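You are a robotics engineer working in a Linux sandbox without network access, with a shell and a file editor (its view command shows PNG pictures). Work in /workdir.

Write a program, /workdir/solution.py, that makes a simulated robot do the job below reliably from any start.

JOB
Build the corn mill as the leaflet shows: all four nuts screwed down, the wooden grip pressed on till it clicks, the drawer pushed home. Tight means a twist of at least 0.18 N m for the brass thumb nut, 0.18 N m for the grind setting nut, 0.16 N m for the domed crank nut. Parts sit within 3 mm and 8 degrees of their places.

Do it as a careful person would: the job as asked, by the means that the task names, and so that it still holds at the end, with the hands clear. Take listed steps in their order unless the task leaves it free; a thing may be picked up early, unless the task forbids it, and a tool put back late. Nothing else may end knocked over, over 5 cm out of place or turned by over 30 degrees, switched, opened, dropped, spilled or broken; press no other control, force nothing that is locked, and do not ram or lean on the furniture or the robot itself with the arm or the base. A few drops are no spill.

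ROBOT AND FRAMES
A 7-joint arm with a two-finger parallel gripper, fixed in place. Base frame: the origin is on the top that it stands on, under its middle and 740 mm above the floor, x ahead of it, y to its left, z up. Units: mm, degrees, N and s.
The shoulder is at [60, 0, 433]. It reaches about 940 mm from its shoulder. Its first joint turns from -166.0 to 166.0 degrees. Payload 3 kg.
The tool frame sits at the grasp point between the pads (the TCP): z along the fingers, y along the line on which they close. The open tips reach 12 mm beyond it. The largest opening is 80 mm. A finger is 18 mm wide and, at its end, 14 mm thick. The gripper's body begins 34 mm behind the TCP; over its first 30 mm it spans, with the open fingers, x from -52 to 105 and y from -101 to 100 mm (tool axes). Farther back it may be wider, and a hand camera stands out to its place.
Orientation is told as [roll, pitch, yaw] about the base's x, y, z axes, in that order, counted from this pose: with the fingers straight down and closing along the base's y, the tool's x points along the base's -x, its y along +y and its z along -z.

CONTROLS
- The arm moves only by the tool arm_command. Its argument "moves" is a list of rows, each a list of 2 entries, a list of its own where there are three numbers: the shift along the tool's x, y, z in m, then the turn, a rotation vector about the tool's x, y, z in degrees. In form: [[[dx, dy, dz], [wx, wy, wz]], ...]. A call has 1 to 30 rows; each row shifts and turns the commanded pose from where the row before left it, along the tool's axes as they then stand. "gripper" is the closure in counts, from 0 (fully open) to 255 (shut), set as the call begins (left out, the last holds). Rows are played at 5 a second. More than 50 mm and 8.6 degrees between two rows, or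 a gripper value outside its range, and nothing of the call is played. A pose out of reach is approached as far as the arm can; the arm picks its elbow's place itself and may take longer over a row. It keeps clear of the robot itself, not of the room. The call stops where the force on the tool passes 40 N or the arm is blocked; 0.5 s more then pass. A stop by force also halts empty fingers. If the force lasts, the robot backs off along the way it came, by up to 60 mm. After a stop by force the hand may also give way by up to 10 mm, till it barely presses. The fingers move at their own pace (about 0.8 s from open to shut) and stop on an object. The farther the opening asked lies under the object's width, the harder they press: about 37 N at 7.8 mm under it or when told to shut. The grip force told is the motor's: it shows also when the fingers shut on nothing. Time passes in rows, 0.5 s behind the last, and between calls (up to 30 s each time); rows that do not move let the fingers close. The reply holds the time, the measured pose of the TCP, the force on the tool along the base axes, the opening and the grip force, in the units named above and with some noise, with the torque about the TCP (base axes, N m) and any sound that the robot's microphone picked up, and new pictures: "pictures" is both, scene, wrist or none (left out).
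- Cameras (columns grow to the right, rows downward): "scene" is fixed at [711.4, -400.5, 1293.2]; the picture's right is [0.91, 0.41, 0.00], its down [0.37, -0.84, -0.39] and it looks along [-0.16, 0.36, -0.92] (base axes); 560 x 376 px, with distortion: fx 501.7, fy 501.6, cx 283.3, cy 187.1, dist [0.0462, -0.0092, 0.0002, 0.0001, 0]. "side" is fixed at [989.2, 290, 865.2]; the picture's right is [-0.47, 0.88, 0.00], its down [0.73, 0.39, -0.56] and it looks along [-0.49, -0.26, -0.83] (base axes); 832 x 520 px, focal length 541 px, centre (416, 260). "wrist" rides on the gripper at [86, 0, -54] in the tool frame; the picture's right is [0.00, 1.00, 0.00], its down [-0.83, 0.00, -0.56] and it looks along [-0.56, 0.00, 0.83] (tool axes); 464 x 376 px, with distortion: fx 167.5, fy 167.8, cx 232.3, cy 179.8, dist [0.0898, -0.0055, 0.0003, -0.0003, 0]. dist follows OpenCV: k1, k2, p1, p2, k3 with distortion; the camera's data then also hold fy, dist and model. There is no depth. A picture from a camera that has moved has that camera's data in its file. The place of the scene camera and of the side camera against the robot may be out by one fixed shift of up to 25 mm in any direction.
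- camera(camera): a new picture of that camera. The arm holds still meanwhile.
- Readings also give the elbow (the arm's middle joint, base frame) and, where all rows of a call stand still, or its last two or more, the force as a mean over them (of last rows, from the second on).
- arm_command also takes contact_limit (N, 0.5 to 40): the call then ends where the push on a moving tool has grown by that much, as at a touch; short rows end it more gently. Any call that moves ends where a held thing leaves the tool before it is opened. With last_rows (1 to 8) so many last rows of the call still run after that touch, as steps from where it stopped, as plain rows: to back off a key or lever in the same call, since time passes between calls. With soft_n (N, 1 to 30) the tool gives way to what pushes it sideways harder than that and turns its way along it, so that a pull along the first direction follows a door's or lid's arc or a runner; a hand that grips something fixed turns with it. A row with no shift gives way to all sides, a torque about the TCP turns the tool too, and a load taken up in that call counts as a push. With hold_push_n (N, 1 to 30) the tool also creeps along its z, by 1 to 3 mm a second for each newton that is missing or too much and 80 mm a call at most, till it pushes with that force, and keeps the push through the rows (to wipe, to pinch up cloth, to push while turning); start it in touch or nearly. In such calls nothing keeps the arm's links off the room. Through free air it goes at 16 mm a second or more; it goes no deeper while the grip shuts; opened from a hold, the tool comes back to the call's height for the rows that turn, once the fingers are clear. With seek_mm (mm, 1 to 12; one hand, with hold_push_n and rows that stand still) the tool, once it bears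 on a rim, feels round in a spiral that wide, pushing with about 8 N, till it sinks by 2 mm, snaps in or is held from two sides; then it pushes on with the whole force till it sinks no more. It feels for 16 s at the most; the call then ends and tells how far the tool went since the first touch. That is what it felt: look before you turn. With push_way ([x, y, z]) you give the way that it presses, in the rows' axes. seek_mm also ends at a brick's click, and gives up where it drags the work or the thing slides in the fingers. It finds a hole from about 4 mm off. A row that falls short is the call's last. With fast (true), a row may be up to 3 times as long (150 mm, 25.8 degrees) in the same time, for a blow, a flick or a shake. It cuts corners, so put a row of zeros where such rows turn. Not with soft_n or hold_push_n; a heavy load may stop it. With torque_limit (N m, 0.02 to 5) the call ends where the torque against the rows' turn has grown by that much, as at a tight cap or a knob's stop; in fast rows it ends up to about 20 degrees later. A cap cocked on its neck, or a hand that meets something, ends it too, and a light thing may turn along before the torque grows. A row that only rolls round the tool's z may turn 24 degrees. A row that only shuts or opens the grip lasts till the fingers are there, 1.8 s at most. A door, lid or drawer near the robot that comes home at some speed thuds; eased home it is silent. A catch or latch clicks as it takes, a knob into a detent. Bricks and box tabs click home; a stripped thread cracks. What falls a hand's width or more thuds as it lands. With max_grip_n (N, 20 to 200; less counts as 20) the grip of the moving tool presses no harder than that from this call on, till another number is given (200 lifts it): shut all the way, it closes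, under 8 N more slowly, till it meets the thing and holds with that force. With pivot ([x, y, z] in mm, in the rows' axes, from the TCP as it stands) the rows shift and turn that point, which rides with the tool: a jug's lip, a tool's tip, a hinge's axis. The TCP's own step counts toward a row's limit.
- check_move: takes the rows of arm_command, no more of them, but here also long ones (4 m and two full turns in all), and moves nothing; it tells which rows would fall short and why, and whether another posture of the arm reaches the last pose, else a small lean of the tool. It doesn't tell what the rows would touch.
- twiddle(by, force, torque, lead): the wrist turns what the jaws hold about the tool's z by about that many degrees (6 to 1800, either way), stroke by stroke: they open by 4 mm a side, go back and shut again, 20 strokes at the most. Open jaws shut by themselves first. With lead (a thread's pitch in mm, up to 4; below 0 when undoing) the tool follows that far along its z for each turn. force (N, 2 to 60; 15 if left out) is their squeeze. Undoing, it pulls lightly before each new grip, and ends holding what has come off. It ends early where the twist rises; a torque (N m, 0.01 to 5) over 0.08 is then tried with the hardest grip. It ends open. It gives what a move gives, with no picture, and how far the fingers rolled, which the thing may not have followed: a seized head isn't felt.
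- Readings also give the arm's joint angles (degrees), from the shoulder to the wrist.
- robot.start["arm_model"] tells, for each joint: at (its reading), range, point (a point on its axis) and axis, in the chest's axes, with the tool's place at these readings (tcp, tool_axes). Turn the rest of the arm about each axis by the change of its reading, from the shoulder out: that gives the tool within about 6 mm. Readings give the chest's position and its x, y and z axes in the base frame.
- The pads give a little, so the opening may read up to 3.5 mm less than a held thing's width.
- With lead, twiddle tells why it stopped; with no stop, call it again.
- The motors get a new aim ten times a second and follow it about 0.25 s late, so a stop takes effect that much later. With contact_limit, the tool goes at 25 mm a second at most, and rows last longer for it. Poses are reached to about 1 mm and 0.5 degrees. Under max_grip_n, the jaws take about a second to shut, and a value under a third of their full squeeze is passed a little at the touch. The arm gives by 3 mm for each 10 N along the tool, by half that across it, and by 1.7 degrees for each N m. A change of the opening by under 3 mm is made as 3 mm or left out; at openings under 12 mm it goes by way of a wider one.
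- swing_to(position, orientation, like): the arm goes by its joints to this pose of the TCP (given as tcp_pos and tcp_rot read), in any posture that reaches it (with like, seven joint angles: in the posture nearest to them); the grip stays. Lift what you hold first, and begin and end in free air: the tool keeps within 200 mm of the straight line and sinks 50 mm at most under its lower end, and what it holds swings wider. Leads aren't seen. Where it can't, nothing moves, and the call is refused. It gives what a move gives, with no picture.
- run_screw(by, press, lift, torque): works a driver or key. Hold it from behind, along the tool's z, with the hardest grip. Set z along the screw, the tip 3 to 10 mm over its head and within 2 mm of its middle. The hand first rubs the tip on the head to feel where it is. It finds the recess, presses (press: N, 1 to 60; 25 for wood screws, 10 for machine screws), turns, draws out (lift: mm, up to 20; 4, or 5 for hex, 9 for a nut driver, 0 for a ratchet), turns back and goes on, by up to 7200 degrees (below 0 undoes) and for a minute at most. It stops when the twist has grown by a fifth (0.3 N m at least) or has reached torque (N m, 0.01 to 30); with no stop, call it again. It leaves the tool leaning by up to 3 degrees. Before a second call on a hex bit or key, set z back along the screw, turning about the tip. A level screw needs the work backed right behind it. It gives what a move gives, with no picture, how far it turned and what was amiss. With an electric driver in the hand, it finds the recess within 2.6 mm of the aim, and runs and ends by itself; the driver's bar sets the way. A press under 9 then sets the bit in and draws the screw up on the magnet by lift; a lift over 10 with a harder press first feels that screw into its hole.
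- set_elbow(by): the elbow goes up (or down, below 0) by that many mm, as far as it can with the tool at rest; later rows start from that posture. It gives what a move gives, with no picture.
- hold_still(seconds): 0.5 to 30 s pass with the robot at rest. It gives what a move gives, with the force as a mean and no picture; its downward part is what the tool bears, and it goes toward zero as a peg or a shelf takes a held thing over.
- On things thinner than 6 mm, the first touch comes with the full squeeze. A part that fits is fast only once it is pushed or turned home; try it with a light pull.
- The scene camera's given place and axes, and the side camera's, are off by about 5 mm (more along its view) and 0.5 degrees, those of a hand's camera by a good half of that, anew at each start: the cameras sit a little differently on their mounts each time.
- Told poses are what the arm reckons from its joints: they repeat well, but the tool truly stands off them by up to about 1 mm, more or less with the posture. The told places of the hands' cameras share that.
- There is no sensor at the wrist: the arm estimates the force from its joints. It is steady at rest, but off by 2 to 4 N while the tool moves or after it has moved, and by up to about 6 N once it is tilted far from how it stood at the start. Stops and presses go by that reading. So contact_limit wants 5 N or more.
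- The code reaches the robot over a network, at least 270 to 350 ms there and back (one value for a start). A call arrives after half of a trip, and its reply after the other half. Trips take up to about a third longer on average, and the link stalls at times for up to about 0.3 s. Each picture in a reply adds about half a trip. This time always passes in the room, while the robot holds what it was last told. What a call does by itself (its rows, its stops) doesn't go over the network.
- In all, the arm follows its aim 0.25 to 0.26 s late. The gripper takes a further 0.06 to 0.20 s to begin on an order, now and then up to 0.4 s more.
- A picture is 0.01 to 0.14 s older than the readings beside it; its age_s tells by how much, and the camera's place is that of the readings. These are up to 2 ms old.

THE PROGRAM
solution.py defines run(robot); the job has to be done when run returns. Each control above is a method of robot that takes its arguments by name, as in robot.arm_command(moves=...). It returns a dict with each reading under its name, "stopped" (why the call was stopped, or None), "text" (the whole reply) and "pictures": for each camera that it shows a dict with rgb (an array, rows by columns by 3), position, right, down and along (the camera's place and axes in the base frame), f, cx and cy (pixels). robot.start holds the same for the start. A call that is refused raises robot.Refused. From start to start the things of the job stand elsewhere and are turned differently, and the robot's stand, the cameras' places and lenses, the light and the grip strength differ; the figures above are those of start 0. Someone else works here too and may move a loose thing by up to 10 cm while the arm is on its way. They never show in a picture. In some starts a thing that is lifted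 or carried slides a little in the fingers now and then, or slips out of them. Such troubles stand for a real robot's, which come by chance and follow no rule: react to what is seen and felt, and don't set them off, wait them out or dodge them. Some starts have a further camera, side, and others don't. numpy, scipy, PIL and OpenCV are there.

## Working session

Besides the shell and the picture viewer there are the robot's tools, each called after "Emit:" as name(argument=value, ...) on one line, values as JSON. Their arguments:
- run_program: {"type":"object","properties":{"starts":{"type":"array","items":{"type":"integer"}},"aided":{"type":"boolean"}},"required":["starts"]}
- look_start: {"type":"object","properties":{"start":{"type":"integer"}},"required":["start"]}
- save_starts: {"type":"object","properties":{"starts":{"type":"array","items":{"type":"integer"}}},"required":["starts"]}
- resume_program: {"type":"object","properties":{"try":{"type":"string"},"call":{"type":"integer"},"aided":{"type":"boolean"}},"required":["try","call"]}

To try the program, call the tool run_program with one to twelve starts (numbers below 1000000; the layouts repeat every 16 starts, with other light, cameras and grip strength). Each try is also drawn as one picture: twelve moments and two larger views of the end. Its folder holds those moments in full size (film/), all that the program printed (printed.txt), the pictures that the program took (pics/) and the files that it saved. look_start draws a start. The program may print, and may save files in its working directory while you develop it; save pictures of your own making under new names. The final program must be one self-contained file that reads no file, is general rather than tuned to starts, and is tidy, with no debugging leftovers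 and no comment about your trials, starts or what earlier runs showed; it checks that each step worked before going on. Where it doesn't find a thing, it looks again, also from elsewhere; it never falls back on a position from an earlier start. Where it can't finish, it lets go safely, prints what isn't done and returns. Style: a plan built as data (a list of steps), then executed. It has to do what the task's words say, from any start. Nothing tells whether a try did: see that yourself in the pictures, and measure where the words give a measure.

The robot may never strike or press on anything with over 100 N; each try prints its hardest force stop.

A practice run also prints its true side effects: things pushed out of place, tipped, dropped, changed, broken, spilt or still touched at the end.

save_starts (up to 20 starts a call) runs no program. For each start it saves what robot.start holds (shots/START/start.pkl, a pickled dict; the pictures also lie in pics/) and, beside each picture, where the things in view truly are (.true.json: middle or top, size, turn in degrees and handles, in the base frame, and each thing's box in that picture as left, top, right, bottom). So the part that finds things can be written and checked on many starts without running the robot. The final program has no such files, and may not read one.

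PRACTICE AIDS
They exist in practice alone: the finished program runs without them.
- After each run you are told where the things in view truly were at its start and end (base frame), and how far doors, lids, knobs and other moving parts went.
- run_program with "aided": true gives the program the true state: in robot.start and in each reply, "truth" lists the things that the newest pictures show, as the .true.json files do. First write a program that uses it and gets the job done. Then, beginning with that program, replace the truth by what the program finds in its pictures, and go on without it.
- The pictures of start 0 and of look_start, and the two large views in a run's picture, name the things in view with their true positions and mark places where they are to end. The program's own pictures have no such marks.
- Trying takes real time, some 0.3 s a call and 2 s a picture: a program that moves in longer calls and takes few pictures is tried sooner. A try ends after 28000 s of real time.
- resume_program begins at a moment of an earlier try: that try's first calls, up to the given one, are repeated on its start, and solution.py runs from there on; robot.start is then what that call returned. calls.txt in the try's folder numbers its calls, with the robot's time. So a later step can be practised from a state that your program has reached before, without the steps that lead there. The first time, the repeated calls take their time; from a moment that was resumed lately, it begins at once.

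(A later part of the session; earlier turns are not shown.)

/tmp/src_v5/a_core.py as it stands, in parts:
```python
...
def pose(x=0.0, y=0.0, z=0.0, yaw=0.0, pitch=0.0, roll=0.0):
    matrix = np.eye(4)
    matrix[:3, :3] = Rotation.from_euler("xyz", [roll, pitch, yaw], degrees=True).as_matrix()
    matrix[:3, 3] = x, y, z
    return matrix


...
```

Emit:
run_program(starts=[110,300,301,303,304,305,306,307,309,311,313,314], aided=true)

```text
start 110: the program ran to its end; ended at 1360 s after 551 calls; force stops 0; side effects: none; picture: runs/023_start110/film.png
truly, at the start (base frame, mm): corn mill body middle [555.0, -104.0, 96.0], turned 180.0 degrees; meal drawer middle [883.0, 20.0, 31.0], turned -180.0 degrees; burr spring middle [374.0, -27.0, 16.0], turned -175.0 degrees; ring burr middle [758.0, 43.0, 20.0], turned -180.0 degrees; cone burr middle [384.0, -142.0, 35.0], turned -175.0 degrees; mill hopper middle [828.0, -112.0, 35.0], turned -180.0 degrees; mill crank middle [296.0, 32.0, 32.0], turned -175.0 degrees; brass thumb nut middle [305.0, -33.0, 16.0], turned -175.0 degrees; brass thumb nut middle [235.0, -38.0, 16.0], turned -175.0 degrees; grind setting nut middle [313.0, -137.0, 16.0], turned -175.0 degrees; domed crank nut middle [758.0, -27.0, 19.0], turned -180.0 degrees; wooden crank grip middle [243.0, -143.0, 27.0], turned -175.0 degrees
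truly, at the end (base frame, mm): corn mill body middle [555.0, -104.0, 96.0], turned 179.0 degrees; meal drawer middle [556.0, -88.0, 35.0], turned 179.0 degrees; burr spring middle [555.0, -109.0, 88.0], turned 171.0 degrees; ring burr middle [555.0, -110.0, 92.0], turned 120.0 degrees; cone burr middle [555.0, -110.0, 123.0], turned -178.0 degrees; mill hopper middle [556.0, -109.0, 125.0], turned 179.0 degrees; mill crank middle [555.0, -161.0, 182.0], turned -91.0 degrees; brass thumb nut middle [472.0, -109.0, 117.0], turned 171.0 degrees; brass thumb nut middle [638.0, -110.0, 117.0], turned -168.0 degrees; grind setting nut middle [555.0, -109.0, 157.0], turned -159.0 degrees; domed crank nut middle [555.0, -109.0, 189.0], turned 110.0 degrees; wooden crank grip middle [554.0, -214.0, 197.0], turned -143.0 degrees; corn mill leaflet middle [559.0, -334.0, 133.0], turned -176.0 degrees

start 300: the program ran to its end; ended at 2371 s after 883 calls; force stops 0; side effects: none; picture: runs/023_start300/film.png
truly, at the start (base frame, mm): corn mill body middle [262.0, -520.0, 96.0], turned 147.0 degrees; meal drawer middle [552.0, -688.0, 31.0], turned 131.0 degrees; burr spring middle [205.0, -327.0, 16.0], turned 132.0 degrees; ring burr middle [488.0, -578.0, 20.0], turned 131.0 degrees; cone burr middle [119.0, -403.0, 35.0], turned 132.0 degrees; mill hopper middle [417.0, -733.0, 35.0], turned 131.0 degrees; mill crank middle [205.0, -229.0, 32.0], turned 132.0 degrees; brass thumb nut middle [158.0, -274.0, 16.0], turned 132.0 degrees; brass thumb nut middle [112.0, -222.0, 16.0], turned 132.0 degrees; grind setting nut middle [80.0, -344.0, 16.0], turned 132.0 degrees; domed crank nut middle [435.0, -624.0, 19.0], turned 131.0 degrees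; wooden crank grip middle [33.0, -292.0, 27.0], turned 132.0 degrees; corn mill leaflet middle [112.0, -713.0, 133.0], turned 127.0 degrees; green hose middle [-215.0, -304.0, 12.0]; green hose plug middle [-100.0, -226.0, 16.0], turned -124.0 degrees; mill crank board middle [132.0, -298.0, 9.0], turned 132.0 degrees
truly, at the end (base frame, mm): corn mill body middle [262.0, -520.0, 96.0], turned 147.0 degrees; meal drawer middle [271.0, -506.0, 35.0], turned 147.0 degrees; burr spring middle [260.0, -524.0, 88.0], turned 126.0 degrees; ring burr middle [260.0, -524.0, 92.0], turned 147.0 degrees; cone burr middle [260.0, -523.0, 123.0], turned 129.0 degrees; mill hopper middle [346.0, -645.0, 80.0], turned 138.0 degrees; mill crank middle [205.0, -229.0, 32.0], turned 132.0 degrees; brass thumb nut middle [158.0, -274.0, 16.0], turned 132.0 degrees; brass thumb nut middle [112.0, -222.0, 16.0], turned 132.0 degrees; grind setting nut middle [80.0, -344.0, 16.0], turned 132.0 degrees; domed crank nut middle [435.0, -624.0, 19.0], turned 131.0 degrees; wooden crank grip middle [33.0, -292.0, 27.0], turned 132.0 degrees; corn mill leaflet middle [112.0, -713.0, 133.0], turned 127.0 degrees; mill hopper board middle [470.0, -687.0, 7.0], turned 131.0 degrees
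Not done: put the hopper on its studs; set the fir

start 301: the program ran to its end; ended at 752 s after 280 calls; force stops 0; side effects: none; picture: runs/023_start301/film.png
truly, at the start (base frame, mm): corn mill body middle [576.0, -117.0, 96.0], turned -164.0 degrees; meal drawer middle [878.0, 22.0, 31.0], turned -176.0 degrees; burr spring middle [389.0, -35.0, 16.0], turned -176.0 degrees; ring burr middle [752.0, 35.0, 20.0], turned -176.0 degrees; cone burr middle [397.0, -150.0, 35.0], turned -176.0 degrees; mill hopper middle [833.0, -114.0, 35.0], turned -176.0 degrees; mill crank middle [310.0, 24.0, 32.0], turned -176.0 degrees; brass thumb nut middle [319.0, -41.0, 16.0], turned -176.0 degrees; brass thumb nut middle [249.0, -46.0, 16.0], turned -176.0 degrees; grind setting nut middle [327.0, -145.0, 16.0], turned -176.0 degrees; domed crank nut middle [757.0, -34.0, 19.0], turned -176.0 degrees; wooden crank grip middle [257.0, -151.0, 27.0], turned -176.0 degrees
truly, at the end (base frame, mm): corn mill body middle [576.0, -117.0, 96.0], turned -164.0 degrees; meal drawer middle [572.0, -101.0, 35.0], turned -164.0 degrees; burr spring middle [433.0, 28.0, 8.0], turned -174.0 degrees; ring burr middle [752.0, 35.0, 20.0], turned -176.0 degrees; cone burr middle [397.0, -150.0, 35.0], turned -176.0 degrees; mill hopper middle [833.0, -114.0, 35.0], turned -176.0 degrees; mill crank middle [310.0, 24.0, 32.0], turned -176.0 degrees; brass thumb nut middle [319.0, -41.0, 16.0], turned -176.0 degrees; brass thumb nut middle [249.0, -46.0, 16.0], turned -176.0 degrees; grind setting nut middle [327.0, -145.0, 16.0], turned -176.0 degrees; domed crank nut middle [757.0, -34.0, 19.0], turned -176.0 degrees; wooden crank grip middle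 [257.0, -151.0, 27.0], turned -176.0 degrees; corn mill leaflet middle [656.0, -335.0, 133.0], turned -177.0 degrees; mill crank board middle [321.0, -76.0, 9.0], turned -176.0 degrees
Not done: put the spring on the spindle; put the r

start 303: the program ran to its end; ended at 1307 s after 532 calls; force stops 0; side effects: none; picture: runs/023_start303/film.png
truly, at the start (base frame, mm): corn mill body middle [574.0, -208.0, 96.0], turned -175.0 degrees; meal drawer middle [896.0, -93.0, 31.0], turned 177.0 degrees; burr spring middle [395.0, -69.0, 16.0], turned 176.0 degrees; ring burr middle [772.0, -63.0, 20.0], turned 177.0 degrees; cone burr middle [387.0, -184.0, 35.0], turned 176.0 degrees; mill hopper middle [834.0, -221.0, 35.0], turned 177.0 degrees; mill crank middle [326.0, 0.0, 32.0], turned 176.0 degrees; brass thumb nut middle [325.0, -65.0, 16.0], turned 176.0 degrees; brass thumb nut middle [255.0, -60.0, 16.0], turned 176.0 degrees; grind setting nut middle [318.0, -170.0, 16.0], turned 176.0 degrees; domed crank nut middle [768.0, -133.0, 19.0], turned 177.0 degrees; wooden crank grip middle [248.0, -165.0, 27.0], turned 176.0 degrees; corn mill leaflet middle [547.0, -421.0, 133.0], turned 179.0 degrees; mill crank board middle [323.0, -100.0, 9.0], turned 176.0 degrees; green hose plug middle [107.0, -211.0, 16.0], turned -80.0 degrees
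truly, at the end (base frame, mm): corn mill body middle [574.0, -207.0, 96.0], turned -174.0 degrees; meal drawer middle [572.0, -191.0, 35.0], turned -174.0 degrees; burr spring middle [574.0, -213.0, 88.0], turned -166.0 degrees; ring burr middle [574.0, -212.0, 92.0], turned 126.0 degrees; cone burr middle [575.0, -212.0, 123.0], turned -179.0 degrees; mill hopper middle [575.0, -212.0, 125.0], turned -174.0 degrees; mill crank middle [326.0, 0.0, 32.0], turned 176.0 degrees; brass thumb nut middle [492.0, -221.0, 117.0], turned 167.0 degrees; brass thumb nut middle [657.0, -203.0, 123.0], turned 162.0 degrees; grind setting nut middle [318.0, -169.0, 16.0], turned 176.0 degrees; domed crank nut middle [768.0, -133.0, 19.0], turned 177.0 degrees; wooden crank grip middle [248.0, -165.0, 27.0], turned 176.0 degrees; corn mill leaflet middle [547.0, -421.0, 133.0], turned 179.0 degrees; mill hopper board middle [837.0, -151.0, 7.0], turned 177.0 degrees
Not done: set the second thumb nut on its stud; sc

start 304: the program ran to its end; ended at 4809 s after 1641 calls; force stops 2, the hardest at 40 N; side effects: none; picture: runs/023_start304/film.png
truly, at the start (base frame, mm): corn mill body middle [528.0, -86.0, 96.0], turned -165.0 degrees; meal drawer middle [835.0, 38.0, 31.0], turned -177.0 degrees; burr spring middle [332.0, -8.0, 16.0], turned -176.0 degrees; ring burr middle [709.0, 55.0, 20.0], turned -177.0 degrees; cone burr middle [341.0, -122.0, 35.0], turned -176.0 degrees; mill hopper middle [787.0, -96.0, 35.0], turned -177.0 degrees; mill crank middle [254.0, 51.0, 32.0], turned -176.0 degrees; brass thumb nut middle [262.0, -13.0, 16.0], turned -176.0 degrees; brass thumb nut middle [193.0, -19.0, 16.0], turned -176.0 degrees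; grind setting nut middle [271.0, -118.0, 16.0], turned -176.0 degrees; domed crank nut middle [713.0, -15.0, 19.0], turned -177.0 degrees; wooden crank grip middle [201.0, -123.0, 27.0], turned -176.0 degrees; mill crank board middle [265.0, -48.0, 9.0], turned -176.0 degrees
truly, at the end (base frame, mm): corn mill body middle [529.0, -84.0, 96.0], turned -165.0 degrees; meal drawer middle [525.0, -68.0, 35.0], turned -165.0 degrees; burr spring middle [530.0, -88.0, 88.0], turned 154.0 degrees; ring burr middle [530.0, -88.0, 92.0], turned 135.0 degrees; cone burr middle [530.0, -89.0, 123.0], turned -159.0 degrees; mill hopper middle [530.0, -87.0, 125.0], turned -165.0 degrees; mill crank middle [254.0, 51.0, 32.0], turned -176.0 degrees; brass thumb nut middle [450.0, -110.0, 117.0], turned 162.0 degrees; brass thumb nut middle [610.0, -67.0, 117.0], turned 126.0 degrees; grind setting nut middle [530.0, -88.0, 157.0], turned -123.0 degrees; domed crank nut middle [713.0, -15.0, 19.0], turned -177.0 degrees; wooden crank grip middle [201.0, -123.0, 27.0], turned -176.0 degrees; corn mill leaflet middle [580.0, -315.0, 133.0], turned 180.0 degrees; mill crank board middle [265.0, -48.0, 9.0], turned -176.0 degrees
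Not done: put the crank on the square; set the dom

start 305: the program ran to its end; ended at 5107 s after 1781 calls; force stops 0; side effects: none; picture: runs/023_start305/film.png
truly, at the start (base frame, mm): corn mill body middle [603.0, -89.0, 96.0], turned -169.0 degrees; meal drawer middle [919.0, 18.0, 31.0], turned -180.0 degrees; burr spring middle [415.0, 3.0, 16.0], turned -179.0 degrees; ring burr middle [794.0, 40.0, 20.0], turned -180.0 degrees; cone burr middle [418.0, -111.0, 35.0], turned -179.0 degrees; mill hopper middle [864.0, -114.0, 35.0], turned -180.0 degrees; mill crank middle [340.0, 67.0, 32.0], turned -179.0 degrees; brass thumb nut middle [345.0, 2.0, 16.0], turned -179.0 degrees; brass thumb nut middle [275.0, 0.0, 16.0], turned -179.0 degrees; grind setting nut middle [348.0, -103.0, 16.0], turned -179.0 degrees; domed crank nut middle [794.0, -30.0, 19.0], turned -180.0 degrees; wooden crank grip middle [278.0, -105.0, 27.0], turned -179.0 degrees
truly, at the end (base frame, mm): corn mill body middle [604.0, -87.0, 96.0], turned -169.0 degrees; meal drawer middle [600.0, -71.0, 35.0], turned -169.0 degrees; burr spring middle [604.0, -93.0, 88.0], turned -159.0 degrees; ring burr middle [605.0, -93.0, 92.0], turned -169.0 degrees; cone burr middle [604.0, -93.0, 123.0], turned -175.0 degrees; mill hopper middle [606.0, -92.0, 125.0], turned -168.0 degrees; mill crank middle [615.0, -142.0, 182.0], turned -79.0 degrees; brass thumb nut middle [523.0, -109.0, 117.0], turned 179.0 degrees; brass thumb nut middle [686.0, -76.0, 117.0], turned 136.0 degrees; grind setting nut middle [604.0, -92.0, 157.0], turned -24.0 degrees; domed crank nut middle [605.0, -92.0, 189.0], turned 124.0 degrees; wooden crank grip middle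 [183.0, -174.0, 13.0], turned -5.0 degrees; corn mill leaflet middle [568.0, -321.0, 133.0], turned -176.0 degrees; mill crank board middle [346.0, -33.0, 9.0], turned -179.0 degrees; mill hopper board middle [864.0, -44.0, 7.0], turned -180.0 degrees
Not done: set the grip on the crank's pin; press t

start 306: the program ran to its end; ended at 867 s after 297 calls; force stops 0; side effects: none; picture: runs/023_start306/film.png
truly, at the start (base frame, mm): corn mill body middle [223.0, -488.0, 96.0], turned 138.0 degrees; meal drawer middle [539.0, -621.0, 31.0], turned 141.0 degrees; burr spring middle [191.0, -274.0, 16.0], turned 133.0 degrees; ring burr middle [457.0, -524.0, 20.0], turned 141.0 degrees; cone burr middle [107.0, -352.0, 35.0], turned 133.0 degrees; mill hopper middle [413.0, -689.0, 35.0], turned 141.0 degrees; mill crank middle [188.0, -175.0, 32.0], turned 133.0 degrees; brass thumb nut middle [143.0, -222.0, 16.0], turned 133.0 degrees; brass thumb nut middle [95.0, -171.0, 16.0], turned 133.0 degrees; grind setting nut middle [66.0, -294.0, 16.0], turned 133.0 degrees; domed crank nut middle [412.0, -579.0, 19.0], turned 141.0 degrees; wooden crank grip middle [19.0, -243.0, 27.0], turned 133.0 degrees; corn mill leaflet middle [88.0, -655.0, 133.0], turned 133.0 degrees; mill crank board middle [118.0, -246.0, 9.0], turned 133.0 degrees
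truly, at the end (base frame, mm): corn mill body middle [213.0, -498.0, 96.0], turned 138.0 degrees; meal drawer middle [512.0, -579.0, 31.0], turned 126.0 degrees; burr spring middle [191.0, -274.0, 16.0], turned 133.0 degrees; ring burr middle [456.0, -524.0, 20.0], turned 141.0 degrees; cone burr middle [107.0, -352.0, 35.0], turned 133.0 degrees; mill hopper middle [413.0, -689.0, 35.0], turned 141.0 degrees; mill crank middle [188.0, -175.0, 32.0], turned 133.0 degrees; brass thumb nut middle [143.0, -222.0, 16.0], turned 133.0 degrees; brass thumb nut middle [95.0, -171.0, 16.0], turned 133.0 degrees; grind setting nut middle [66.0, -294.0, 16.0], turned 133.0 degrees; domed crank nut middle [412.0, -579.0, 19.0], turned 141.0 degrees; wooden crank grip middle [19.0, -243.0, 27.0], turned 133.0 degrees; corn mill leaflet middle [88.0, -655.0, 133.0], turned 133.0 degrees; mill hopper board middle [457.0, -635.0, 7.0], turned 141.0 degrees
Not done: slide the drawer in; push the drawer hom

start 307: the program ran to its end; ended at 1477 s after 592 calls; force stops 0; side effects: none; picture: runs/023_start307/film.png
truly, at the start (base frame, mm): corn mill body middle [211.0, -475.0, 96.0], turned 132.0 degrees; meal drawer middle [547.0, -658.0, 31.0], turned 119.0 degrees; burr spring middle [196.0, -267.0, 16.0], turned 134.0 degrees; ring burr middle [507.0, -537.0, 20.0], turned 119.0 degrees; cone burr middle [113.0, -347.0, 35.0], turned 134.0 degrees; mill hopper middle [405.0, -674.0, 35.0], turned 119.0 degrees; mill crank middle [193.0, -169.0, 32.0], turned 134.0 degrees; brass thumb nut middle [148.0, -217.0, 16.0], turned 134.0 degrees; brass thumb nut middle [100.0, -166.0, 16.0], turned 134.0 degrees; grind setting nut middle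 [72.0, -289.0, 16.0], turned 134.0 degrees; domed crank nut middle [446.0, -571.0, 19.0], turned 119.0 degrees; wooden crank grip middle [23.0, -238.0, 27.0], turned 134.0 degrees
truly, at the end (base frame, mm): corn mill body middle [212.0, -475.0, 96.0], turned 132.0 degrees; meal drawer middle [224.0, -465.0, 35.0], turned 133.0 degrees; burr spring middle [208.0, -479.0, 88.0], turned 139.0 degrees; ring burr middle [208.0, -479.0, 92.0], turned 73.0 degrees; cone burr middle [208.0, -478.0, 123.0], turned 146.0 degrees; mill hopper middle [209.0, -479.0, 125.0], turned 132.0 degrees; mill crank middle [170.0, -513.0, 182.0], turned -138.0 degrees; brass thumb nut middle [152.0, -418.0, 117.0], turned 117.0 degrees; brass thumb nut middle [264.0, -540.0, 117.0], turned -139.0 degrees; grind setting nut middle [208.0, -479.0, 157.0], turned 155.0 degrees; domed crank nut middle [208.0, -479.0, 189.0], turned 101.0 degrees; wooden crank grip middle [131.0, -549.0, 197.0], turned 176.0 degrees; corn mill leaflet middle [103.0, -660.0, 133.0], turned 135.0 degrees

start 309: the program ran to its end; ended at 1502 s after 599 calls; force stops 0; side effects: none; picture: runs/023_start309/film.png
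truly, at the start (base frame, mm): corn mill body middle [574.0, -125.0, 96.0], turned -177.0 degrees; meal drawer middle [907.0, 13.0, 31.0], turned -177.0 degrees; burr spring middle [412.0, -17.0, 16.0], turned 180.0 degrees; ring burr middle [781.0, 30.0, 20.0], turned -177.0 degrees; cone burr middle [412.0, -132.0, 35.0], turned 180.0 degrees; mill hopper middle [859.0, -121.0, 35.0], turned -177.0 degrees; mill crank middle [339.0, 49.0, 32.0], turned 180.0 degrees; brass thumb nut middle [342.0, -16.0, 16.0], turned 180.0 degrees; brass thumb nut middle [272.0, -16.0, 16.0], turned 180.0 degrees; grind setting nut middle [342.0, -121.0, 16.0], turned 180.0 degrees; domed crank nut middle [785.0, -40.0, 19.0], turned -177.0 degrees; wooden crank grip middle [272.0, -121.0, 27.0], turned 180.0 degrees; corn mill leaflet middle [549.0, -349.0, 133.0], turned 180.0 degrees; mill crank board middle [342.0, -51.0, 9.0], turned 180.0 degrees
truly, at the end (base frame, mm): corn mill body middle [573.0, -125.0, 96.0], turned -177.0 degrees; meal drawer middle [573.0, -109.0, 35.0], turned -177.0 degrees; burr spring middle [574.0, -131.0, 88.0], turned -145.0 degrees; ring burr middle [574.0, -131.0, 92.0], turned -178.0 degrees; cone burr middle [574.0, -131.0, 123.0], turned 173.0 degrees; mill hopper middle [575.0, -130.0, 125.0], turned -178.0 degrees; mill crank middle [339.0, 49.0, 32.0], turned 180.0 degrees; brass thumb nut middle [491.0, -134.0, 117.0], turned -115.0 degrees; brass thumb nut middle [575.0, -112.0, 122.0], turned 161.0 degrees; grind setting nut middle [342.0, -121.0, 16.0], turned 180.0 degrees; domed crank nut middle [785.0, -40.0, 19.0], turned -177.0 degrees; wooden crank grip middle [272.0, -121.0, 27.0], turned 180.0 degrees; corn mill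 leaflet middle [549.0, -349.0, 133.0], turned 180.0 degrees; mill crank board middle [342.0, -51.0, 9.0], turned 180.0 degrees; mill hopper board middle [856.0, -52.0, 7.0], turned -177.0 degrees
Not done: set the second thumb nut on its stud; sc

start 311: the program ran to its end; ended at 1865 s after 604 calls; force stops 0; side effects: none; picture: runs/023_start311/film.png
truly, at the start (base frame, mm): corn mill body middle [589.0, -146.0, 96.0], turned -178.0 degrees; meal drawer middle [918.0, -19.0, 31.0], turned 176.0 degrees; burr spring middle [412.0, -26.0, 16.0], turned 179.0 degrees; ring burr middle [795.0, 13.0, 20.0], turned 176.0 degrees; cone burr middle [410.0, -140.0, 35.0], turned 179.0 degrees; mill hopper middle [854.0, -146.0, 35.0], turned 176.0 degrees; mill crank middle [340.0, 41.0, 32.0], turned 179.0 degrees; brass thumb nut middle [342.0, -24.0, 16.0], turned 179.0 degrees; brass thumb nut middle [272.0, -22.0, 16.0], turned 179.0 degrees; grind setting nut middle [340.0, -129.0, 16.0], turned 179.0 degrees; domed crank nut middle [790.0, -57.0, 19.0], turned 176.0 degrees; wooden crank grip middle [270.0, -127.0, 27.0], turned 179.0 degrees
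truly, at the end (base frame, mm): corn mill body middle [589.0, -146.0, 96.0], turned -178.0 degrees; meal drawer middle [588.0, -130.0, 35.0], turned -178.0 degrees; burr spring middle [589.0, -152.0, 88.0], turned -168.0 degrees; ring burr middle [588.0, -150.0, 99.0], turned 122.0 degrees; cone burr middle [410.0, -140.0, 35.0], turned 179.0 degrees; mill hopper middle [854.0, -146.0, 35.0], turned 176.0 degrees; mill crank middle [340.0, 41.0, 32.0], turned 179.0 degrees; brass thumb nut middle [342.0, -24.0, 16.0], turned 179.0 degrees; brass thumb nut middle [272.0, -22.0, 16.0], turned 179.0 degrees; grind setting nut middle [340.0, -129.0, 16.0], turned 179.0 degrees; domed crank nut middle [790.0, -57.0, 19.0], turned 176.0 degrees; wooden crank grip middle [270.0, -127.0, 27.0], turned 179.0 degrees; corn mill leaflet middle [631.0, -376.0, 133.0], turned -178.0 degrees; mill crank board middle [342.0, -59.0, 9.0], turned 179.0 degrees; mill hopper board middle [859.0, -76.0, 7.0], turned 176.0 degrees
Not done: put the ring burr in its socket; put the

start 313: the program ran to its end; ended at 3890 s after 1306 calls; force stops 0; side effects: mill nut1 on the floor; picture: runs/023_start313/film.png
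truly, at the start (base frame, mm): corn mill body middle [582.0, -115.0, 96.0], turned -171.0 degrees; meal drawer middle [910.0, -29.0, 31.0], turned 176.0 degrees; burr spring middle [411.0, -22.0, 16.0], turned 179.0 degrees; ring burr middle [787.0, 3.0, 20.0], turned 176.0 degrees; cone burr middle [410.0, -137.0, 35.0], turned 179.0 degrees; mill hopper middle [846.0, -156.0, 35.0], turned 176.0 degrees; mill crank middle [339.0, 44.0, 32.0], turned 179.0 degrees; brass thumb nut middle [341.0, -21.0, 16.0], turned 179.0 degrees; brass thumb nut middle [271.0, -20.0, 16.0], turned 179.0 degrees; grind setting nut middle [340.0, -126.0, 16.0], turned 179.0 degrees; domed crank nut middle [782.0, -67.0, 19.0], turned 176.0 degrees; wooden crank grip middle [270.0, -125.0, 27.0], turned 179.0 degrees
truly, at the end (base frame, mm): corn mill body middle [582.0, -116.0, 96.0], turned -171.0 degrees; meal drawer middle [580.0, -100.0, 35.0], turned -171.0 degrees; burr spring middle [583.0, -121.0, 88.0], turned -162.0 degrees; ring burr middle [582.0, -121.0, 92.0], turned 128.0 degrees; cone burr middle [583.0, -121.0, 123.0], turned -173.0 degrees; mill hopper middle [584.0, -120.0, 125.0], turned -171.0 degrees; mill crank middle [339.0, 44.0, 32.0], turned 179.0 degrees; brass thumb nut middle [501.0, -133.0, 117.0], turned 171.0 degrees; brass thumb nut middle [1020.0, 744.0, -727.0], turned -70.0 degrees; grind setting nut middle [340.0, -126.0, 16.0], turned 179.0 degrees; domed crank nut middle [782.0, -67.0, 19.0], turned 176.0 degrees; wooden crank grip middle [270.0, -125.0, 27.0], turned 179.0 degrees; corn mill leaflet middle [556.0, -363.0, 133.0], turned 174.0 degrees; mill crank board middle [341.0, -56.0, 9.0], turned 179.0 degrees
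Not done: set the second thumb nut on its stud; sc

start 314: the program ran to its end; ended at 1552 s after 622 calls; force stops 0; side effects: none; picture: runs/023_start314/film.png
truly, at the start (base frame, mm): corn mill body middle [266.0, -453.0, 96.0], turned 119.0 degrees; meal drawer middle [580.0, -606.0, 31.0], turned 132.0 degrees; burr spring middle [201.0, -259.0, 16.0], turned 135.0 degrees; ring burr middle [514.0, -497.0, 20.0], turned 132.0 degrees; cone burr middle [120.0, -341.0, 35.0], turned 135.0 degrees; mill hopper middle [446.0, -653.0, 35.0], turned 132.0 degrees; mill crank middle [195.0, -161.0, 32.0], turned 135.0 degrees; brass thumb nut middle [151.0, -210.0, 16.0], turned 135.0 degrees; brass thumb nut middle [102.0, -160.0, 16.0], turned 135.0 degrees; grind setting nut middle [77.0, -284.0, 16.0], turned 135.0 degrees; domed crank nut middle [462.0, -544.0, 19.0], turned 132.0 degrees; wooden crank grip middle [28.0, -235.0, 27.0], turned 135.0 degrees; mill crank board middle [127.0, -235.0, 9.0], turned 135.0 degrees
truly, at the end (base frame, mm): corn mill body middle [268.0, -452.0, 96.0], turned 120.0 degrees; meal drawer middle [282.0, -444.0, 35.0], turned 120.0 degrees; burr spring middle [263.0, -455.0, 88.0], turned 133.0 degrees; ring burr middle [263.0, -454.0, 92.0], turned 120.0 degrees; cone burr middle [263.0, -455.0, 123.0], turned 135.0 degrees; mill hopper middle [264.0, -454.0, 125.0], turned 120.0 degrees; mill crank middle [219.0, -480.0, 182.0], turned -150.0 degrees; brass thumb nut middle [221.0, -383.0, 117.0], turned 119.0 degrees; brass thumb nut middle [305.0, -526.0, 117.0], turned -151.0 degrees; grind setting nut middle [263.0, -454.0, 157.0], turned -104.0 degrees; domed crank nut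 middle [263.0, -454.0, 189.0], turned 62.0 degrees; wooden crank grip middle [172.0, -506.0, 197.0], turned 165.0 degrees; corn mill leaflet middle [130.0, -685.0, 133.0], turned 137.0 degrees; mill crank board middle [127.0, -235.0, 9.0], turned 135.0 degrees
```

```bash
cd /workdir; cat > dev/p.sh <<'E'
#!/bin/bash
for r in /workdir/runs/$1_*; do echo "${r##*start}: $(grep -E '^(PRINT|DROPPED|Traceback)' $r/log.txt | sed -E 's/^PRINT [^:]*: (the )?//; s/\(stopped in row [0-9]+: /(/; s/; the commanded.*//; s/\.0//g' | cut -c1-${2:-62} | uniq -c | sed -E 's/^ *1 //; s/^ +//' | tr '\n' '|')"; done
E
bash dev/p.sh 023
```

```text
110: DROPPED drawer 7 10 [574,116,67]|drawer does not go in|DROPPED thumb nut 4 18 [368,-73,76]|thumb nut slipped out|
300: DROPPED ring burr 4 9 [353,-545,142]|ring burr slipped out|DROPPED cone burr 0 8 [142,-430,81]|cone burr slipped out|DROPPED hopper 4 9 [321,-617,188]|hopper slipped out|6 hand cannot get at the hopper|put the hopper on its studs; set the first thumb nut on its st|
301: DROPPED spring 3 8 [505,-83,160]|spring slipped out|2 jaws did not get hold of the spring|spring lies otherwise than it seemed to|3 jaws did not get hold of the spring|put the spring on the spindle; put the ring burr in its socket|
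303: drawer does not go in|DROPPED hopper 1 10 [778,-225,141]|hopper slipped out|DROPPED thumb nut 6 13 [513,-144,166]|thumb nut slipped out|6 thumb nut does not sit on its seat|set the second thumb nut on its stud; screw the second thumb n|
304: DROPPED drawer 5 11 [602,125,96]|drawer slipped out|3 jaws did not get hold of the drawer|spring is no longer where it was|hand cannot get at the spring|arm did not get there (the force on the tool passed its limit |spring is no longer where it was|spring slipped out|spring is no longer where it was|DROPPED ring burr 2 10 [645,14,96]|ring burr slipped out|DROPPED hopper 1 10 [710,-97,96]|2 hopper slipped out|DROPPED thumb nut 4 7 [439,-105,142]|thumb nut does not sit on its seat|thumb nut lies otherwise than it seemed to|grind nut slipped out|jaws did not get hold of the crank|crank is no longer where it was|crank is not to be seen|3 jaws did not get hold of the crank|crank is not to be seen|put the crank on the square; set the domed nut on the spindle;|
305: DROPPED hopper 0 10 [826,-114,96]|hopper slipped out|DROPPED grind nut 4 9 [530,-105,162]|grind nut slipped out|hand cannot get at the grind nut|DROPPED crank 8 16 [539,-2,160]|2 crank slipped out|3 hand cannot get at the crank|wooden grip is no longer where it was|DROPPED wooden grip 8 16 [337,-101,71]|wooden grip slipped out|5 jaws did not get hold of the wooden grip|set the grip on the crank's pin; press the grip on|
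306: DROPPED drawer 3 10 [476,-462,78]|drawer slipped out|6 drawer does not go in|slide the drawer in; push the drawer home; put the spring on t|
307: DROPPED thumb nut 0 7 [167,-270,75]|thumb nut slipped out|DROPPED domed nut 4 9 [272,-516,162]|domed nut slipped out|
309: DROPPED ring burr 3 13 [683,-29,97]|ring burr slipped out|DROPPED hopper 0 11 [822,-127,84]|hopper slipped out|DROPPED thumb nut 4 7 [486,-126,169]|thumb nut does not sit on its seat|DROPPED thumb nut 9 13 [613,-108,177]|thumb nut does not sit on its seat|thumb nut is no longer where it was|hand cannot get at the thumb nut|3 thumb nut is no longer where it was|hand cannot get at the thumb nut|set the second thumb nut on its stud; screw the second thumb n|
311: DROPPED drawer 5 10 [671,68,71]|drawer does not go in|DROPPED ring burr 7 10 [596,-146,207]|2 ring burr does not sit on its seat|hand cannot get at the ring burr|ring burr is not to be seen|hand cannot get at the ring burr|jaws did not get hold of the ring burr|ring burr is no longer where it was|put the ring burr in its socket; put the cone burr on the spin|
313: DROPPED drawer 4 11 [714,77,103]|drawer slipped out|3 drawer is not to be seen|spring is no longer where it was|DROPPED ring burr 3 10 [687,-53,121]|ring burr slipped out|ring burr is no longer where it was|DROPPED thumb nut 8 13 [591,-86,201]|thumb nut slipped out|thumb nut is no longer where it was|2 hand cannot get at the thumb nut|3 thumb nut is no longer where it was|set the second thumb nut on its stud; screw the second thumb n|
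314: ring burr slipped out|DROPPED grind nut 8 11 [246,-446,207]|grind nut does not sit on its seat|
```

```bash
cd /workdir; cat > dev/k.sh <<'E'
#!/bin/bash
# k.sh run step [width] : key lines of one step
awk -v s="== $2 " '/^== /{p=index($0,s)==1} p' /workdir/runs/$1/log.txt | grep -E -B0 '^(make out|rummage|hold|sight|held|in hand|slid|lower|seat|PRINT|DROPPED|mill anew|     > stopped)|contact_limit|gripper=255|seek' | sed -E 's/np.float64//g; s/; the commanded pose.*//; s/the force on the tool changed by as much as was asked/contact/; s/\.0([],) ])/\1/g; s/ M-?[0-9.]+ / /; s/ j7 .*//; s/^PRINT [^:]*:/PRINT/; s/ t[0-9]+ / /' | cut -c1-${3:-150}
E
bash dev/k.sh 023_start304 13 | head -24
```

```text
rummage [((0.16),[572,-50,95]),((0.16),[572,-42,96]),((0.16),[582,-45,96]),((0.15),[578,-49,99]),((0.15),[567,-44,92]),((0.15),[572,-52,93])]
--
make out crank 0.19 [(0.43,87),(0.42,93),(0.46,93),(0.47,93),(0.3,7)] col 0.48 [675.3,-135.9,6.7] yaw 94.7 lean 92.8 TRUE[-370.1,190.5,11.3] y89
--
hold 24 0 77 [626,-13,13,-57,13,9] 0 to [285,-13,32,33,-9,13] [179.7,-76.9,25.3] yaw -10.3 lean 92.8
--
sight crank 0.44 [0.1,1.5,0.1,0.4,-0,-1.3] TRUE[-370.1,190.5,12.9] y89
--
sight crank 0.44 [0,1.9,0.3,-0.5,0.2,-1.2] TRUE[-370,190.6,14.8] y89
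#1173 arm10 contact_limit=8 p[672.1,-141.3,22.9] r[0.8,17.9,-69.8] F[-0.2,0.9,1.3] w26.1 g0.1
     > stopped in row 8: contact
held 26.1 [3.4,13.2,1.4,0.2,0,-0.5]
--
#1177 arm10 contact_limit=6 p[340.3,-64.8,45.7] r[0.1,15.5,20] F[1.1,1.6,-1.2] w26.1 g0
--
make out crank 0.27 [(0.54,89),(0.54,88),(0.52,92),(0.52,91),(0.48,92),(0.39,0)] col 0.9 [204.1,30.2,18.1] yaw 5.5 lean 89.2 TRUE[101.1,24.4,-0.1] y17
--
hold 39 0 449 [223,11,22,-5,2,13] 0 to [274,-26,40,71,9,27] [290.3,6.7,19.2] yaw -155.7 lean 62.0
--
sight crank 0.41 [-0.5,-0,-0.1,0.8,0.4,-0.4] TRUE[101.6,24.5,-0.1] y179
--
sight crank 0.46 [-0.2,-0,-0,0.7,-0,0] TRUE[101.8,24.6,-0.1] y179
#1194 arm10 contact_limit=8 p[283,41.2,40.7] r[2.1,12.2,5.5] F[1.3,1.5,-0.3] w20.7 g0.6
     > stopped in row 6: contact
```

```bash
cd /workdir; bash dev/k.sh 023_start306 1 | sed -n 6,44p; echo; bash dev/k.sh 023_start303 1 | sed -n 6,19p
```

```text
#25 arm9 contact_limit=8 p[522.2,-576.2,47.4] r[0.1,-0.3,-129.1] F[-0.5,1.3,-0.1] w17.7 g0
#26 arm1 gripper=255 p[522.2,-576.4,47.5] r[0.1,-0.3,-129.1] F[-0.5,1.2,0.2] w4.8 g39.7
held 4.8 [0,0.2,-0.5,-0.3,-0.1,0.1]
--
#31 arm1 gripper=255 p[391.2,-395.3,105.9] r[-0.1,-0.4,-131] F[0.3,1.4,-0.2] w0 g31.4
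DROPPED drawer 3 10 [476,-462,78]
PRINT the drawer slipped out
--
sight mill 0.64 [0.2,0.7,0,0,0,-0.2] TRUE[0.8,0.1,0] y-0
--
rummage [((0.22),[480,-579,21]),((0.22),[468,-573,28]),((0.22),[481,-566,25]),((0.21),[489,-573,30]),((0.2),[498,-566,28]),((0.18),[483,-561,26])]
--
make out drawer 0.2 [(0.37,54),(0.56,22),(0.32,54),(0.19,23),(0.31,4),(0.28,0)] col 0.26 [447.6,-599.3,23.6] yaw -40.8 lean 21.6 TRUE[79.6,76.9,-17.6]
--
hold 16 0 12 [686,-56,75,105,1,2] 20 to [515,-61,51,-71,0,0] [0,-115,12] yaw 0 lean 0.0
--
sight drawer 0.58 [0.1,0,-0,0,-0,0] TRUE[79.6,77,-17.5] y180 tilt22
--
sight drawer 0.58 [0,-0,0.1,-0.1,-0,-0] TRUE[79.5,77.1,-17.7] y180 tilt22
#66 arm9 contact_limit=8 p[441.8,-569.8,75.4] r[1.5,-1.4,48.6] F[0.1,0.9,0.6] w18 g0
#67 arm1 gripper=255 p[441.7,-569.9,75.3] r[1.6,-1.4,48.6] F[0,0.4,0.8] w4.8 g40.1
held 4.8 [0,0.5,0.3,-0.1,-0.1,0]
--
in hand 0.53 [0.1,-1.8,-0.9,-3.2,0.1,0.1] TRUE[-72,-80.7,-10.4] y180 tilt4 TRUE[-73.2,-82.1,-9.5] y180 tilt4
sight mill 0.67 [0.9,0.7,0,0,0,-0] TRUE[1.7,-0.2,0] y-0
--
in hand 0.56 [-0.4,-3.6,-0.3,3.1,0.3,-0.8] TRUE[-75.6,-78.9,-0.5] y179 tilt2 TRUE[-78.3,-81.2,-0.3] y179 tilt2
sight mill 0.58 [0.2,1.5,0,0,0,-0] TRUE[1.3,-0.1,0] y-0
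#75 arm7 contact_limit=10 p[356.3,-399.2,54.8] r[-0.5,0.5,-131.3] F[0.5,1.4,-1.3] w4.8 g40
     > stopped in row 7: contact
#76 arm30 contact_limit=10 p[356.6,-399.4,55] r[-0.4,0.5,-131.3] F[1,1.4,-1.3] w4.8 g39.7
     > stopped in row 3: contact
slid [0.1,-186.4,15.8] yaw -0.1 lean 0.6
#77 arm7 contact_limit=12 p[369.5,-384.5,57.7] r[-0.1,-1.3,-130.9] F[0.1,0.2,-1.9] w4.8 g39.9
PRINT the drawer does not go in
--
#81 arm10 contact_limit=6 p[444.5,-566.7,84.7] r[1.4,-1.4,49.2] F[-1,0.8,-1.4] w4.8 g40
     > stopped in row 8: contact
--

#25 arm9 contact_limit=8 p[855.4,-65.7,47] r[13.9,0.4,-92.8] F[1.7,2,1.9] w18.2 g0.1
#26 arm1 gripper=255 p[856.1,-65.9,48.1] r[13.9,0.3,-92.8] F[2.3,2.7,2.7] w4.8 g24.9
held 4.8 [0,0.2,-1.1,0.3,0.1,-0.4]
--
in hand 0.56 [-0.4,-0.2,0.5,-0.5,0.3,0.4] TRUE[0.6,-0.3,-2.1] y0 tilt1 TRUE[0.2,-0.6,-2.6] y-0 tilt1
sight mill 0 [0,0,0,0,0,0] TRUE[-0.2,-0.9,0] y0
--
in hand 0.56 [-0,-0.2,0.1,-0,-0.1,-0.1] TRUE[-0.4,0.7,-0.7] y0 tilt1 TRUE[-0.4,0.5,-0.8] y0 tilt1
sight mill 0.77 [-0.4,0.9,0,0,0,0] TRUE[-0.6,-0,0] y0
#34 arm3 contact_limit=10 p[520.1,-48.5,54.2] r[-0.1,1.5,-85] F[3.9,2.4,-0.4] w4.8 g25.4
#35 arm30 contact_limit=10 p[521.1,-65.5,53.6] r[-0.2,1.6,-85.1] F[0.8,2.3,-0.3] w4.8 g24.7
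     > stopped in row 12: contact
slid [-0.5,-172.5,14.5] yaw -0.1 lean 1.8
#36 arm12 contact_limit=12 p[518.5,-32.8,55.2] r[-0.1,-0.1,-85.1] F[0.7,1.5,0.4] w4.8 g24.9
```

```bash
cd /workdir; sed -i 's/grep -E -B0/grep -E/' dev/k.sh; grep -E '^(found|mill|calib|leaflet)' runs/023_start304/log.txt | sed 's/TRUE.*//; s/np.float64//g' | tr '\n' '|' | cut -c1-700; echo; bash dev/k.sh 023_start301 3 140 | grep -v -E '^(sight mill|rummage)' | sed -n 8,40p;
```

```text
mill [(0.4),(0.33),(0.14),(0.13)]|calibration [528.5,-90.1,0.0] yaw -164.7 lean 0.0 [0.54,0.49] [1.36,2.35,-1.51,-0.24,0.05,-0.1]|leaflet 0.35 [-15.4,136.8,0.0] yaw -14.8 lean 0.0|found hopper 0.38 |found drawer 0.43 |found cone burr 0.53 |found ring burr 0.38 |found grind nut 0.44 |found wooden grip 0.38 |found thumb nut 0.54 |found thumb nut 0.36 |found spring 0.49 |found domed nut 0.35 |

DROPPED spring 3 8 [505,-83,160]
PRINT the spring slipped out
make out spring 0.34 [(0.71,3),(0.62,42),(0.62,76),(0.57,85),(0.61,88),(0.61,0)] col 0.98 [433.2,28.4,-2.5] yaw 0.1 lean 3.2 TRUE[-0.2,-0.4,
hold 84 0 14 [374,4,11,56,3,-0] 0 to [532,-13,161,59,0,0] [0,0,147] yaw 150 lean 0.0
sight spring 0.67 [0.1,0.2,0.1,0.8,-0.4,0] TRUE[-0.3,-0.6,2.4]
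sight spring 0.57 [0.1,0.2,0,0.6,-0.2,0] TRUE[-0.3,-0.8,2.4]
make out spring 0.33 [(0.64,5),(0.66,7),(0.51,33),(0.61,82),(0.63,0)] col 0.76 [433,28.1,0] yaw -0.2 lean 0 TRUE[-0,-0.1,0]
#91 arm9 contact_limit=8 p[433.7,27.8,20.4] r[1.9,-4,60] F[-1.8,0.9,-0.2] w29.5 g0
     > stopped in row 8: contact
PRINT the jaws did not get hold of the spring
#94 arm15 contact_limit=15 p[432.5,21.9,90] r[1.8,-4,60] F[-1.8,0.5,-0.8] w29.5 g0
make out spring 0.38 [(0.67,7),(0.68,8),(0.62,34),(0.62,83),(0.66,26),(0.65,0)] col 0.99 [433.1,28.1,0] yaw -0.2 lean 0 TRUE[-0.1,-0.1,0]
hold 90 0 12 [374,4,14,-4,0,0] 0 to [532,-13,161,59,0,0] [0,0,147] yaw -150 lean 0.0
sight spring 0.61 [-0,-0,0,0,0,-0] TRUE[-0.1,-0.1,0]
sight spring 0.52 [-0,0.1,0,0,0,-0] TRUE[-0.1,-0.2,0]
make out spring 0.39 [(0.64,1),(0.63,4),(0.67,40),(0.54,80),(0.56,32),(0.61,0)] col 1 [433.2,28.2,0] yaw -178.3 lean 0 TRUE[-0.2,-0.2,0]
#133 arm9 contact_limit=8 p[433.4,28.4,20.4] r[-0.1,-0.1,-0.2] F[-2.3,1.2,1.3] w29.5 g0
     > stopped in row 9: contact
PRINT the jaws did not get hold of the spring
#136 arm15 contact_limit=15 p[433.2,28.2,90.3] r[0,-0.1,-0.2] F[-1.3,0.1,-2.4] w29.5 g0.1
make out spring 0.33 [(0.7,75),(0.66,3),(0.67,76),(0.61,37),(0.61,41),(0.61,0)] col 0.92 [422.4,26.8,7.9] yaw 2.2 lean 75 TRUE[10.6,1.2,-7.9
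hold 48 0 216 [375,4,24,-10,-9,44] 0 to [312,-17,24,107,26,8] [202.3,-101.1,8.3] yaw -91.2 lean 5.0
sight spring 0.54 [-0.1,0.2,0,-0.2,0.2,-0] TRUE[10.7,1,-8]
sight spring 0.46 [0.1,0.1,-0,0.2,0,-0] TRUE[10.6,0.9,-7.9]
make out spring 0.31 [(0.67,9),(0.6,74),(0.56,82),(0.58,84),(0.62,36),(0.6,0)] col 0.82 [433.2,28.1,0] yaw -0 lean 0 TRUE[-0.2,-0.1,0]
PRINT the spring lies otherwise than it seemed to
#176 arm15 contact_limit=15 p[503.3,47.9,97.3] r[-19.3,41.2,-12.4] F[-2.2,-0.2,-3.1] w30.1 g0.1
hold 90 0 12 [374,4,14,116,0,0] 0 to [532,-13,161,59,0,0] [0,0,147] yaw 90 lean 0.0
sight spring 0.61 [-2.7,1,0,0,0,-0] TRUE[2.5,-1.1,0]
sight spring 0.48 [0.1,0.1,0,0,0,-0] TRUE[2.4,-1.1,0]
make out spring 0.27 [(0.67,10),(0.6,38),(0.68,6),(0.52,74),(0.5,85),(0.58,0)] col 0.7 [433.4,27.6,-2.4] yaw -0 lean 5.9 TRUE[-0.4,0.4,2.4]
#190 arm10 contact_limit=8 p[431,28.6,20.6] r[0,-0.2,120.2] F[-2.9,0,0.6] w29.7 g0
     > stopped in row 9: contact
```

```bash
cd /workdir; bash dev/k.sh 023_start305 17 140 | grep -v -E '^(sight|rummage)' | sed -n 10,26p; echo; bash dev/k.sh 023_start303 9 140 | grep -v -E '^(sight|rummage)' | sed -n 6,30p
```

```text
#1529 arm1 gripper=255 p[350.7,-95.7,98.9] r[20.5,25.1,16.8] F[-2.1,2.1,-3.5] w0 g22.4
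DROPPED wooden grip 8 16 [337,-101,71]
PRINT the wooden grip slipped out
make out wooden grip 0.12 [(0.5,74),(0.24,27),(0.18,85),(0.22,50),(0.3,85),(0.16,0)] col 0.69 [181,-155.6,7.8] yaw -98.4 lean 74.4 TRUE[2,-1
hold 48 0 135 [221,-56,18,-28,20,38] 0 to [341,-18,38,108,26,9] [220.4,-27.8,8.8] yaw -105.1 lean 5.0
make out wooden grip 0.3 [(0.49,74),(0.49,74),(0.29,53),(0.48,74),(0.27,0)] col 0.84 [181,-155.6,7.9] yaw -79.1 lean 74.2 TRUE[2,-18.4,-18.9
#1565 arm10 contact_limit=8 p[184.8,-188.4,24.1] r[-0.1,42.4,-83.3] F[-0.5,2.9,0.2] w39.8 g0.1
     > stopped in row 9: contact
PRINT the jaws did not get hold of the wooden grip
#1568 arm14 contact_limit=15 p[190.9,-235.4,76.8] r[-0.1,42.3,-83.3] F[1.6,3.3,-0.5] w40 g0.1
make out wooden grip 0.14 [(0.31,67),(0.28,80),(0.35,79),(0.32,81),(0.25,16),(0.17,0)] col 0.85 [232.7,-62,16.2] yaw 111.3 lean 78.9 TRUE[-4
make out wooden grip 0.07 [(0.35,87),(0.25,23),(0.16,81),(0.33,79),(0.15,0)] col 0.39 [232.9,-154,13.5] yaw 118.3 lean 79.5 TRUE[-49.9,-20,-
make out wooden grip 0.17 [(0.38,84),(0.55,77),(0.29,42),(0.26,22),(0.26,40),(0.18,0)] col 0.52 [180.8,-155.3,7.9] yaw -89 lean 76.8 TRUE[2.
hold 48 0 228 [221,-56,18,-27,17,33] 0 to [327,-10,38,100,35,6] [210.7,-81.1,8.6] yaw -102.7 lean 4.0
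make out wooden grip 0.31 [(0.49,75),(0.49,75),(0.28,56),(0.23,0)] col 0.96 [180.8,-155.5,7.9] yaw -87.5 lean 75.2 TRUE[2.2,-18.5,-18.9] til
#1620 arm9 contact_limit=8 p[186,-185.6,23] r[-0.3,35,-83] F[0,3.9,1.3] w40 g0
     > stopped in row 9: contact

DROPPED thumb nut 6 13 [513,-144,166]
PRINT the thumb nut slipped out
make out thumb nut 0.37 [(0.72,0),(0.41,2),(0.34,0)] col 0.74 [467.9,-5.9,-6.4] yaw -0 lean 0.5 TRUE[-0.9,-0.1,6.4] tilt180
hold 92 0 6 [408,-1,10,31,0,-0] 0 to [632,-19,131,54,0,0] [-83.1,0,115] yaw 180 lean 0.0
make out thumb nut 0.31 [(0.64,1),(0.35,2),(0.34,0)] col 0.55 [467.7,-5.8,-6.3] yaw 0 lean 0.9 TRUE[-0.7,-0.2,6.3] tilt180
#322 arm10 contact_limit=8 p[468.6,-6.1,13] r[0.9,0.3,30.1] F[2.5,2.2,0.1] w37.5 g0
     > stopped in row 10: contact
#323 arm1 gripper=255 p[468.6,-6.1,12.9] r[0.9,0.3,30.1] F[2.5,2.1,-0.3] w25.2 g24.7
held 25.2 [-0.5,-0.3,-3.3,-0.2,0.1,-0.1]
in hand 0.71 [-0.1,-0,0.4,0,-0,-0] TRUE[-0.7,0.4,5.8] tilt179 TRUE[-0.5,0.4,5.4] tilt179
#329 arm13 contact_limit=6 p[658.1,-205.1,138] r[0.3,-0.2,34.6] F[0.5,2,0] w25.2 g24.9
     > stopped in row 13: contact
lower [-83.1,-0.1,119.1] yaw 179.7 lean 0.2 TRUE[-0.5,-0.6,5.9] tilt179
#330 arm3 hold_push_n=7 seek_mm=3 push_way=[0,-0.01,1] p[657.2,-204.9,127.9] r[0.3,-0.3,34.6] F[1.8,2.6,1.5] w25 g24.9
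     > stopped in row 3: it sank and bears again,or is held from two sides
#331 arm1 contact_limit=6 p[657.2,-204.9,127.9] r[0.3,-0.2,34.6] F[1.7,2.6,1.3] w25 g24.7
lower [-82.2,-0.4,109] yaw 179.7 lean 0.2 TRUE[0.4,-0.8,6] tilt180
seat thumb nut 0.75 [-0.5,0,-5.3,1.1,-0.5,0] TRUE[-0.3,-1,0] tilt180
seat thumb nut 0.48 [-0.3,0.3,4.5,0.9,-0.1,0] TRUE[-0.3,-1,0] tilt180
make out thumb nut 0.26 [(0.7,1),(0.7,2),(0.51,40),(0.7,1),(0.69,2),(0.7,0)] col 0.5 [657.1,-204.8,108.5] yaw 0 lean 0 TRUE[-0.1,-1.2,6.5] t
PRINT the thumb nut does not sit on its seat
#350 arm15 contact_limit=15 p[656.4,-204.4,248.8] r[0.1,0.1,140.9] F[0.6,2.6,1] w80 g0
hold 80 0 6 [631,-19,124,49,0,0] 0 to [632,-19,131,54,0,0] [-83.1,0,115] yaw 180 lean 0.0
make out thumb nut 0.24 [(0.67,0),(0.68,0),(0.69,1),(0.68,1),(0.68,1),(0.66,0)] col 0.44 [657.1,-204.8,108.5] yaw -153.7 lean 0 TRUE[-0.1,-1
#364 arm9 contact_limit=8 p[656.8,-205,124.2] r[-0.2,0,30.2] F[0.3,2.9,1] w38 g0.1
```

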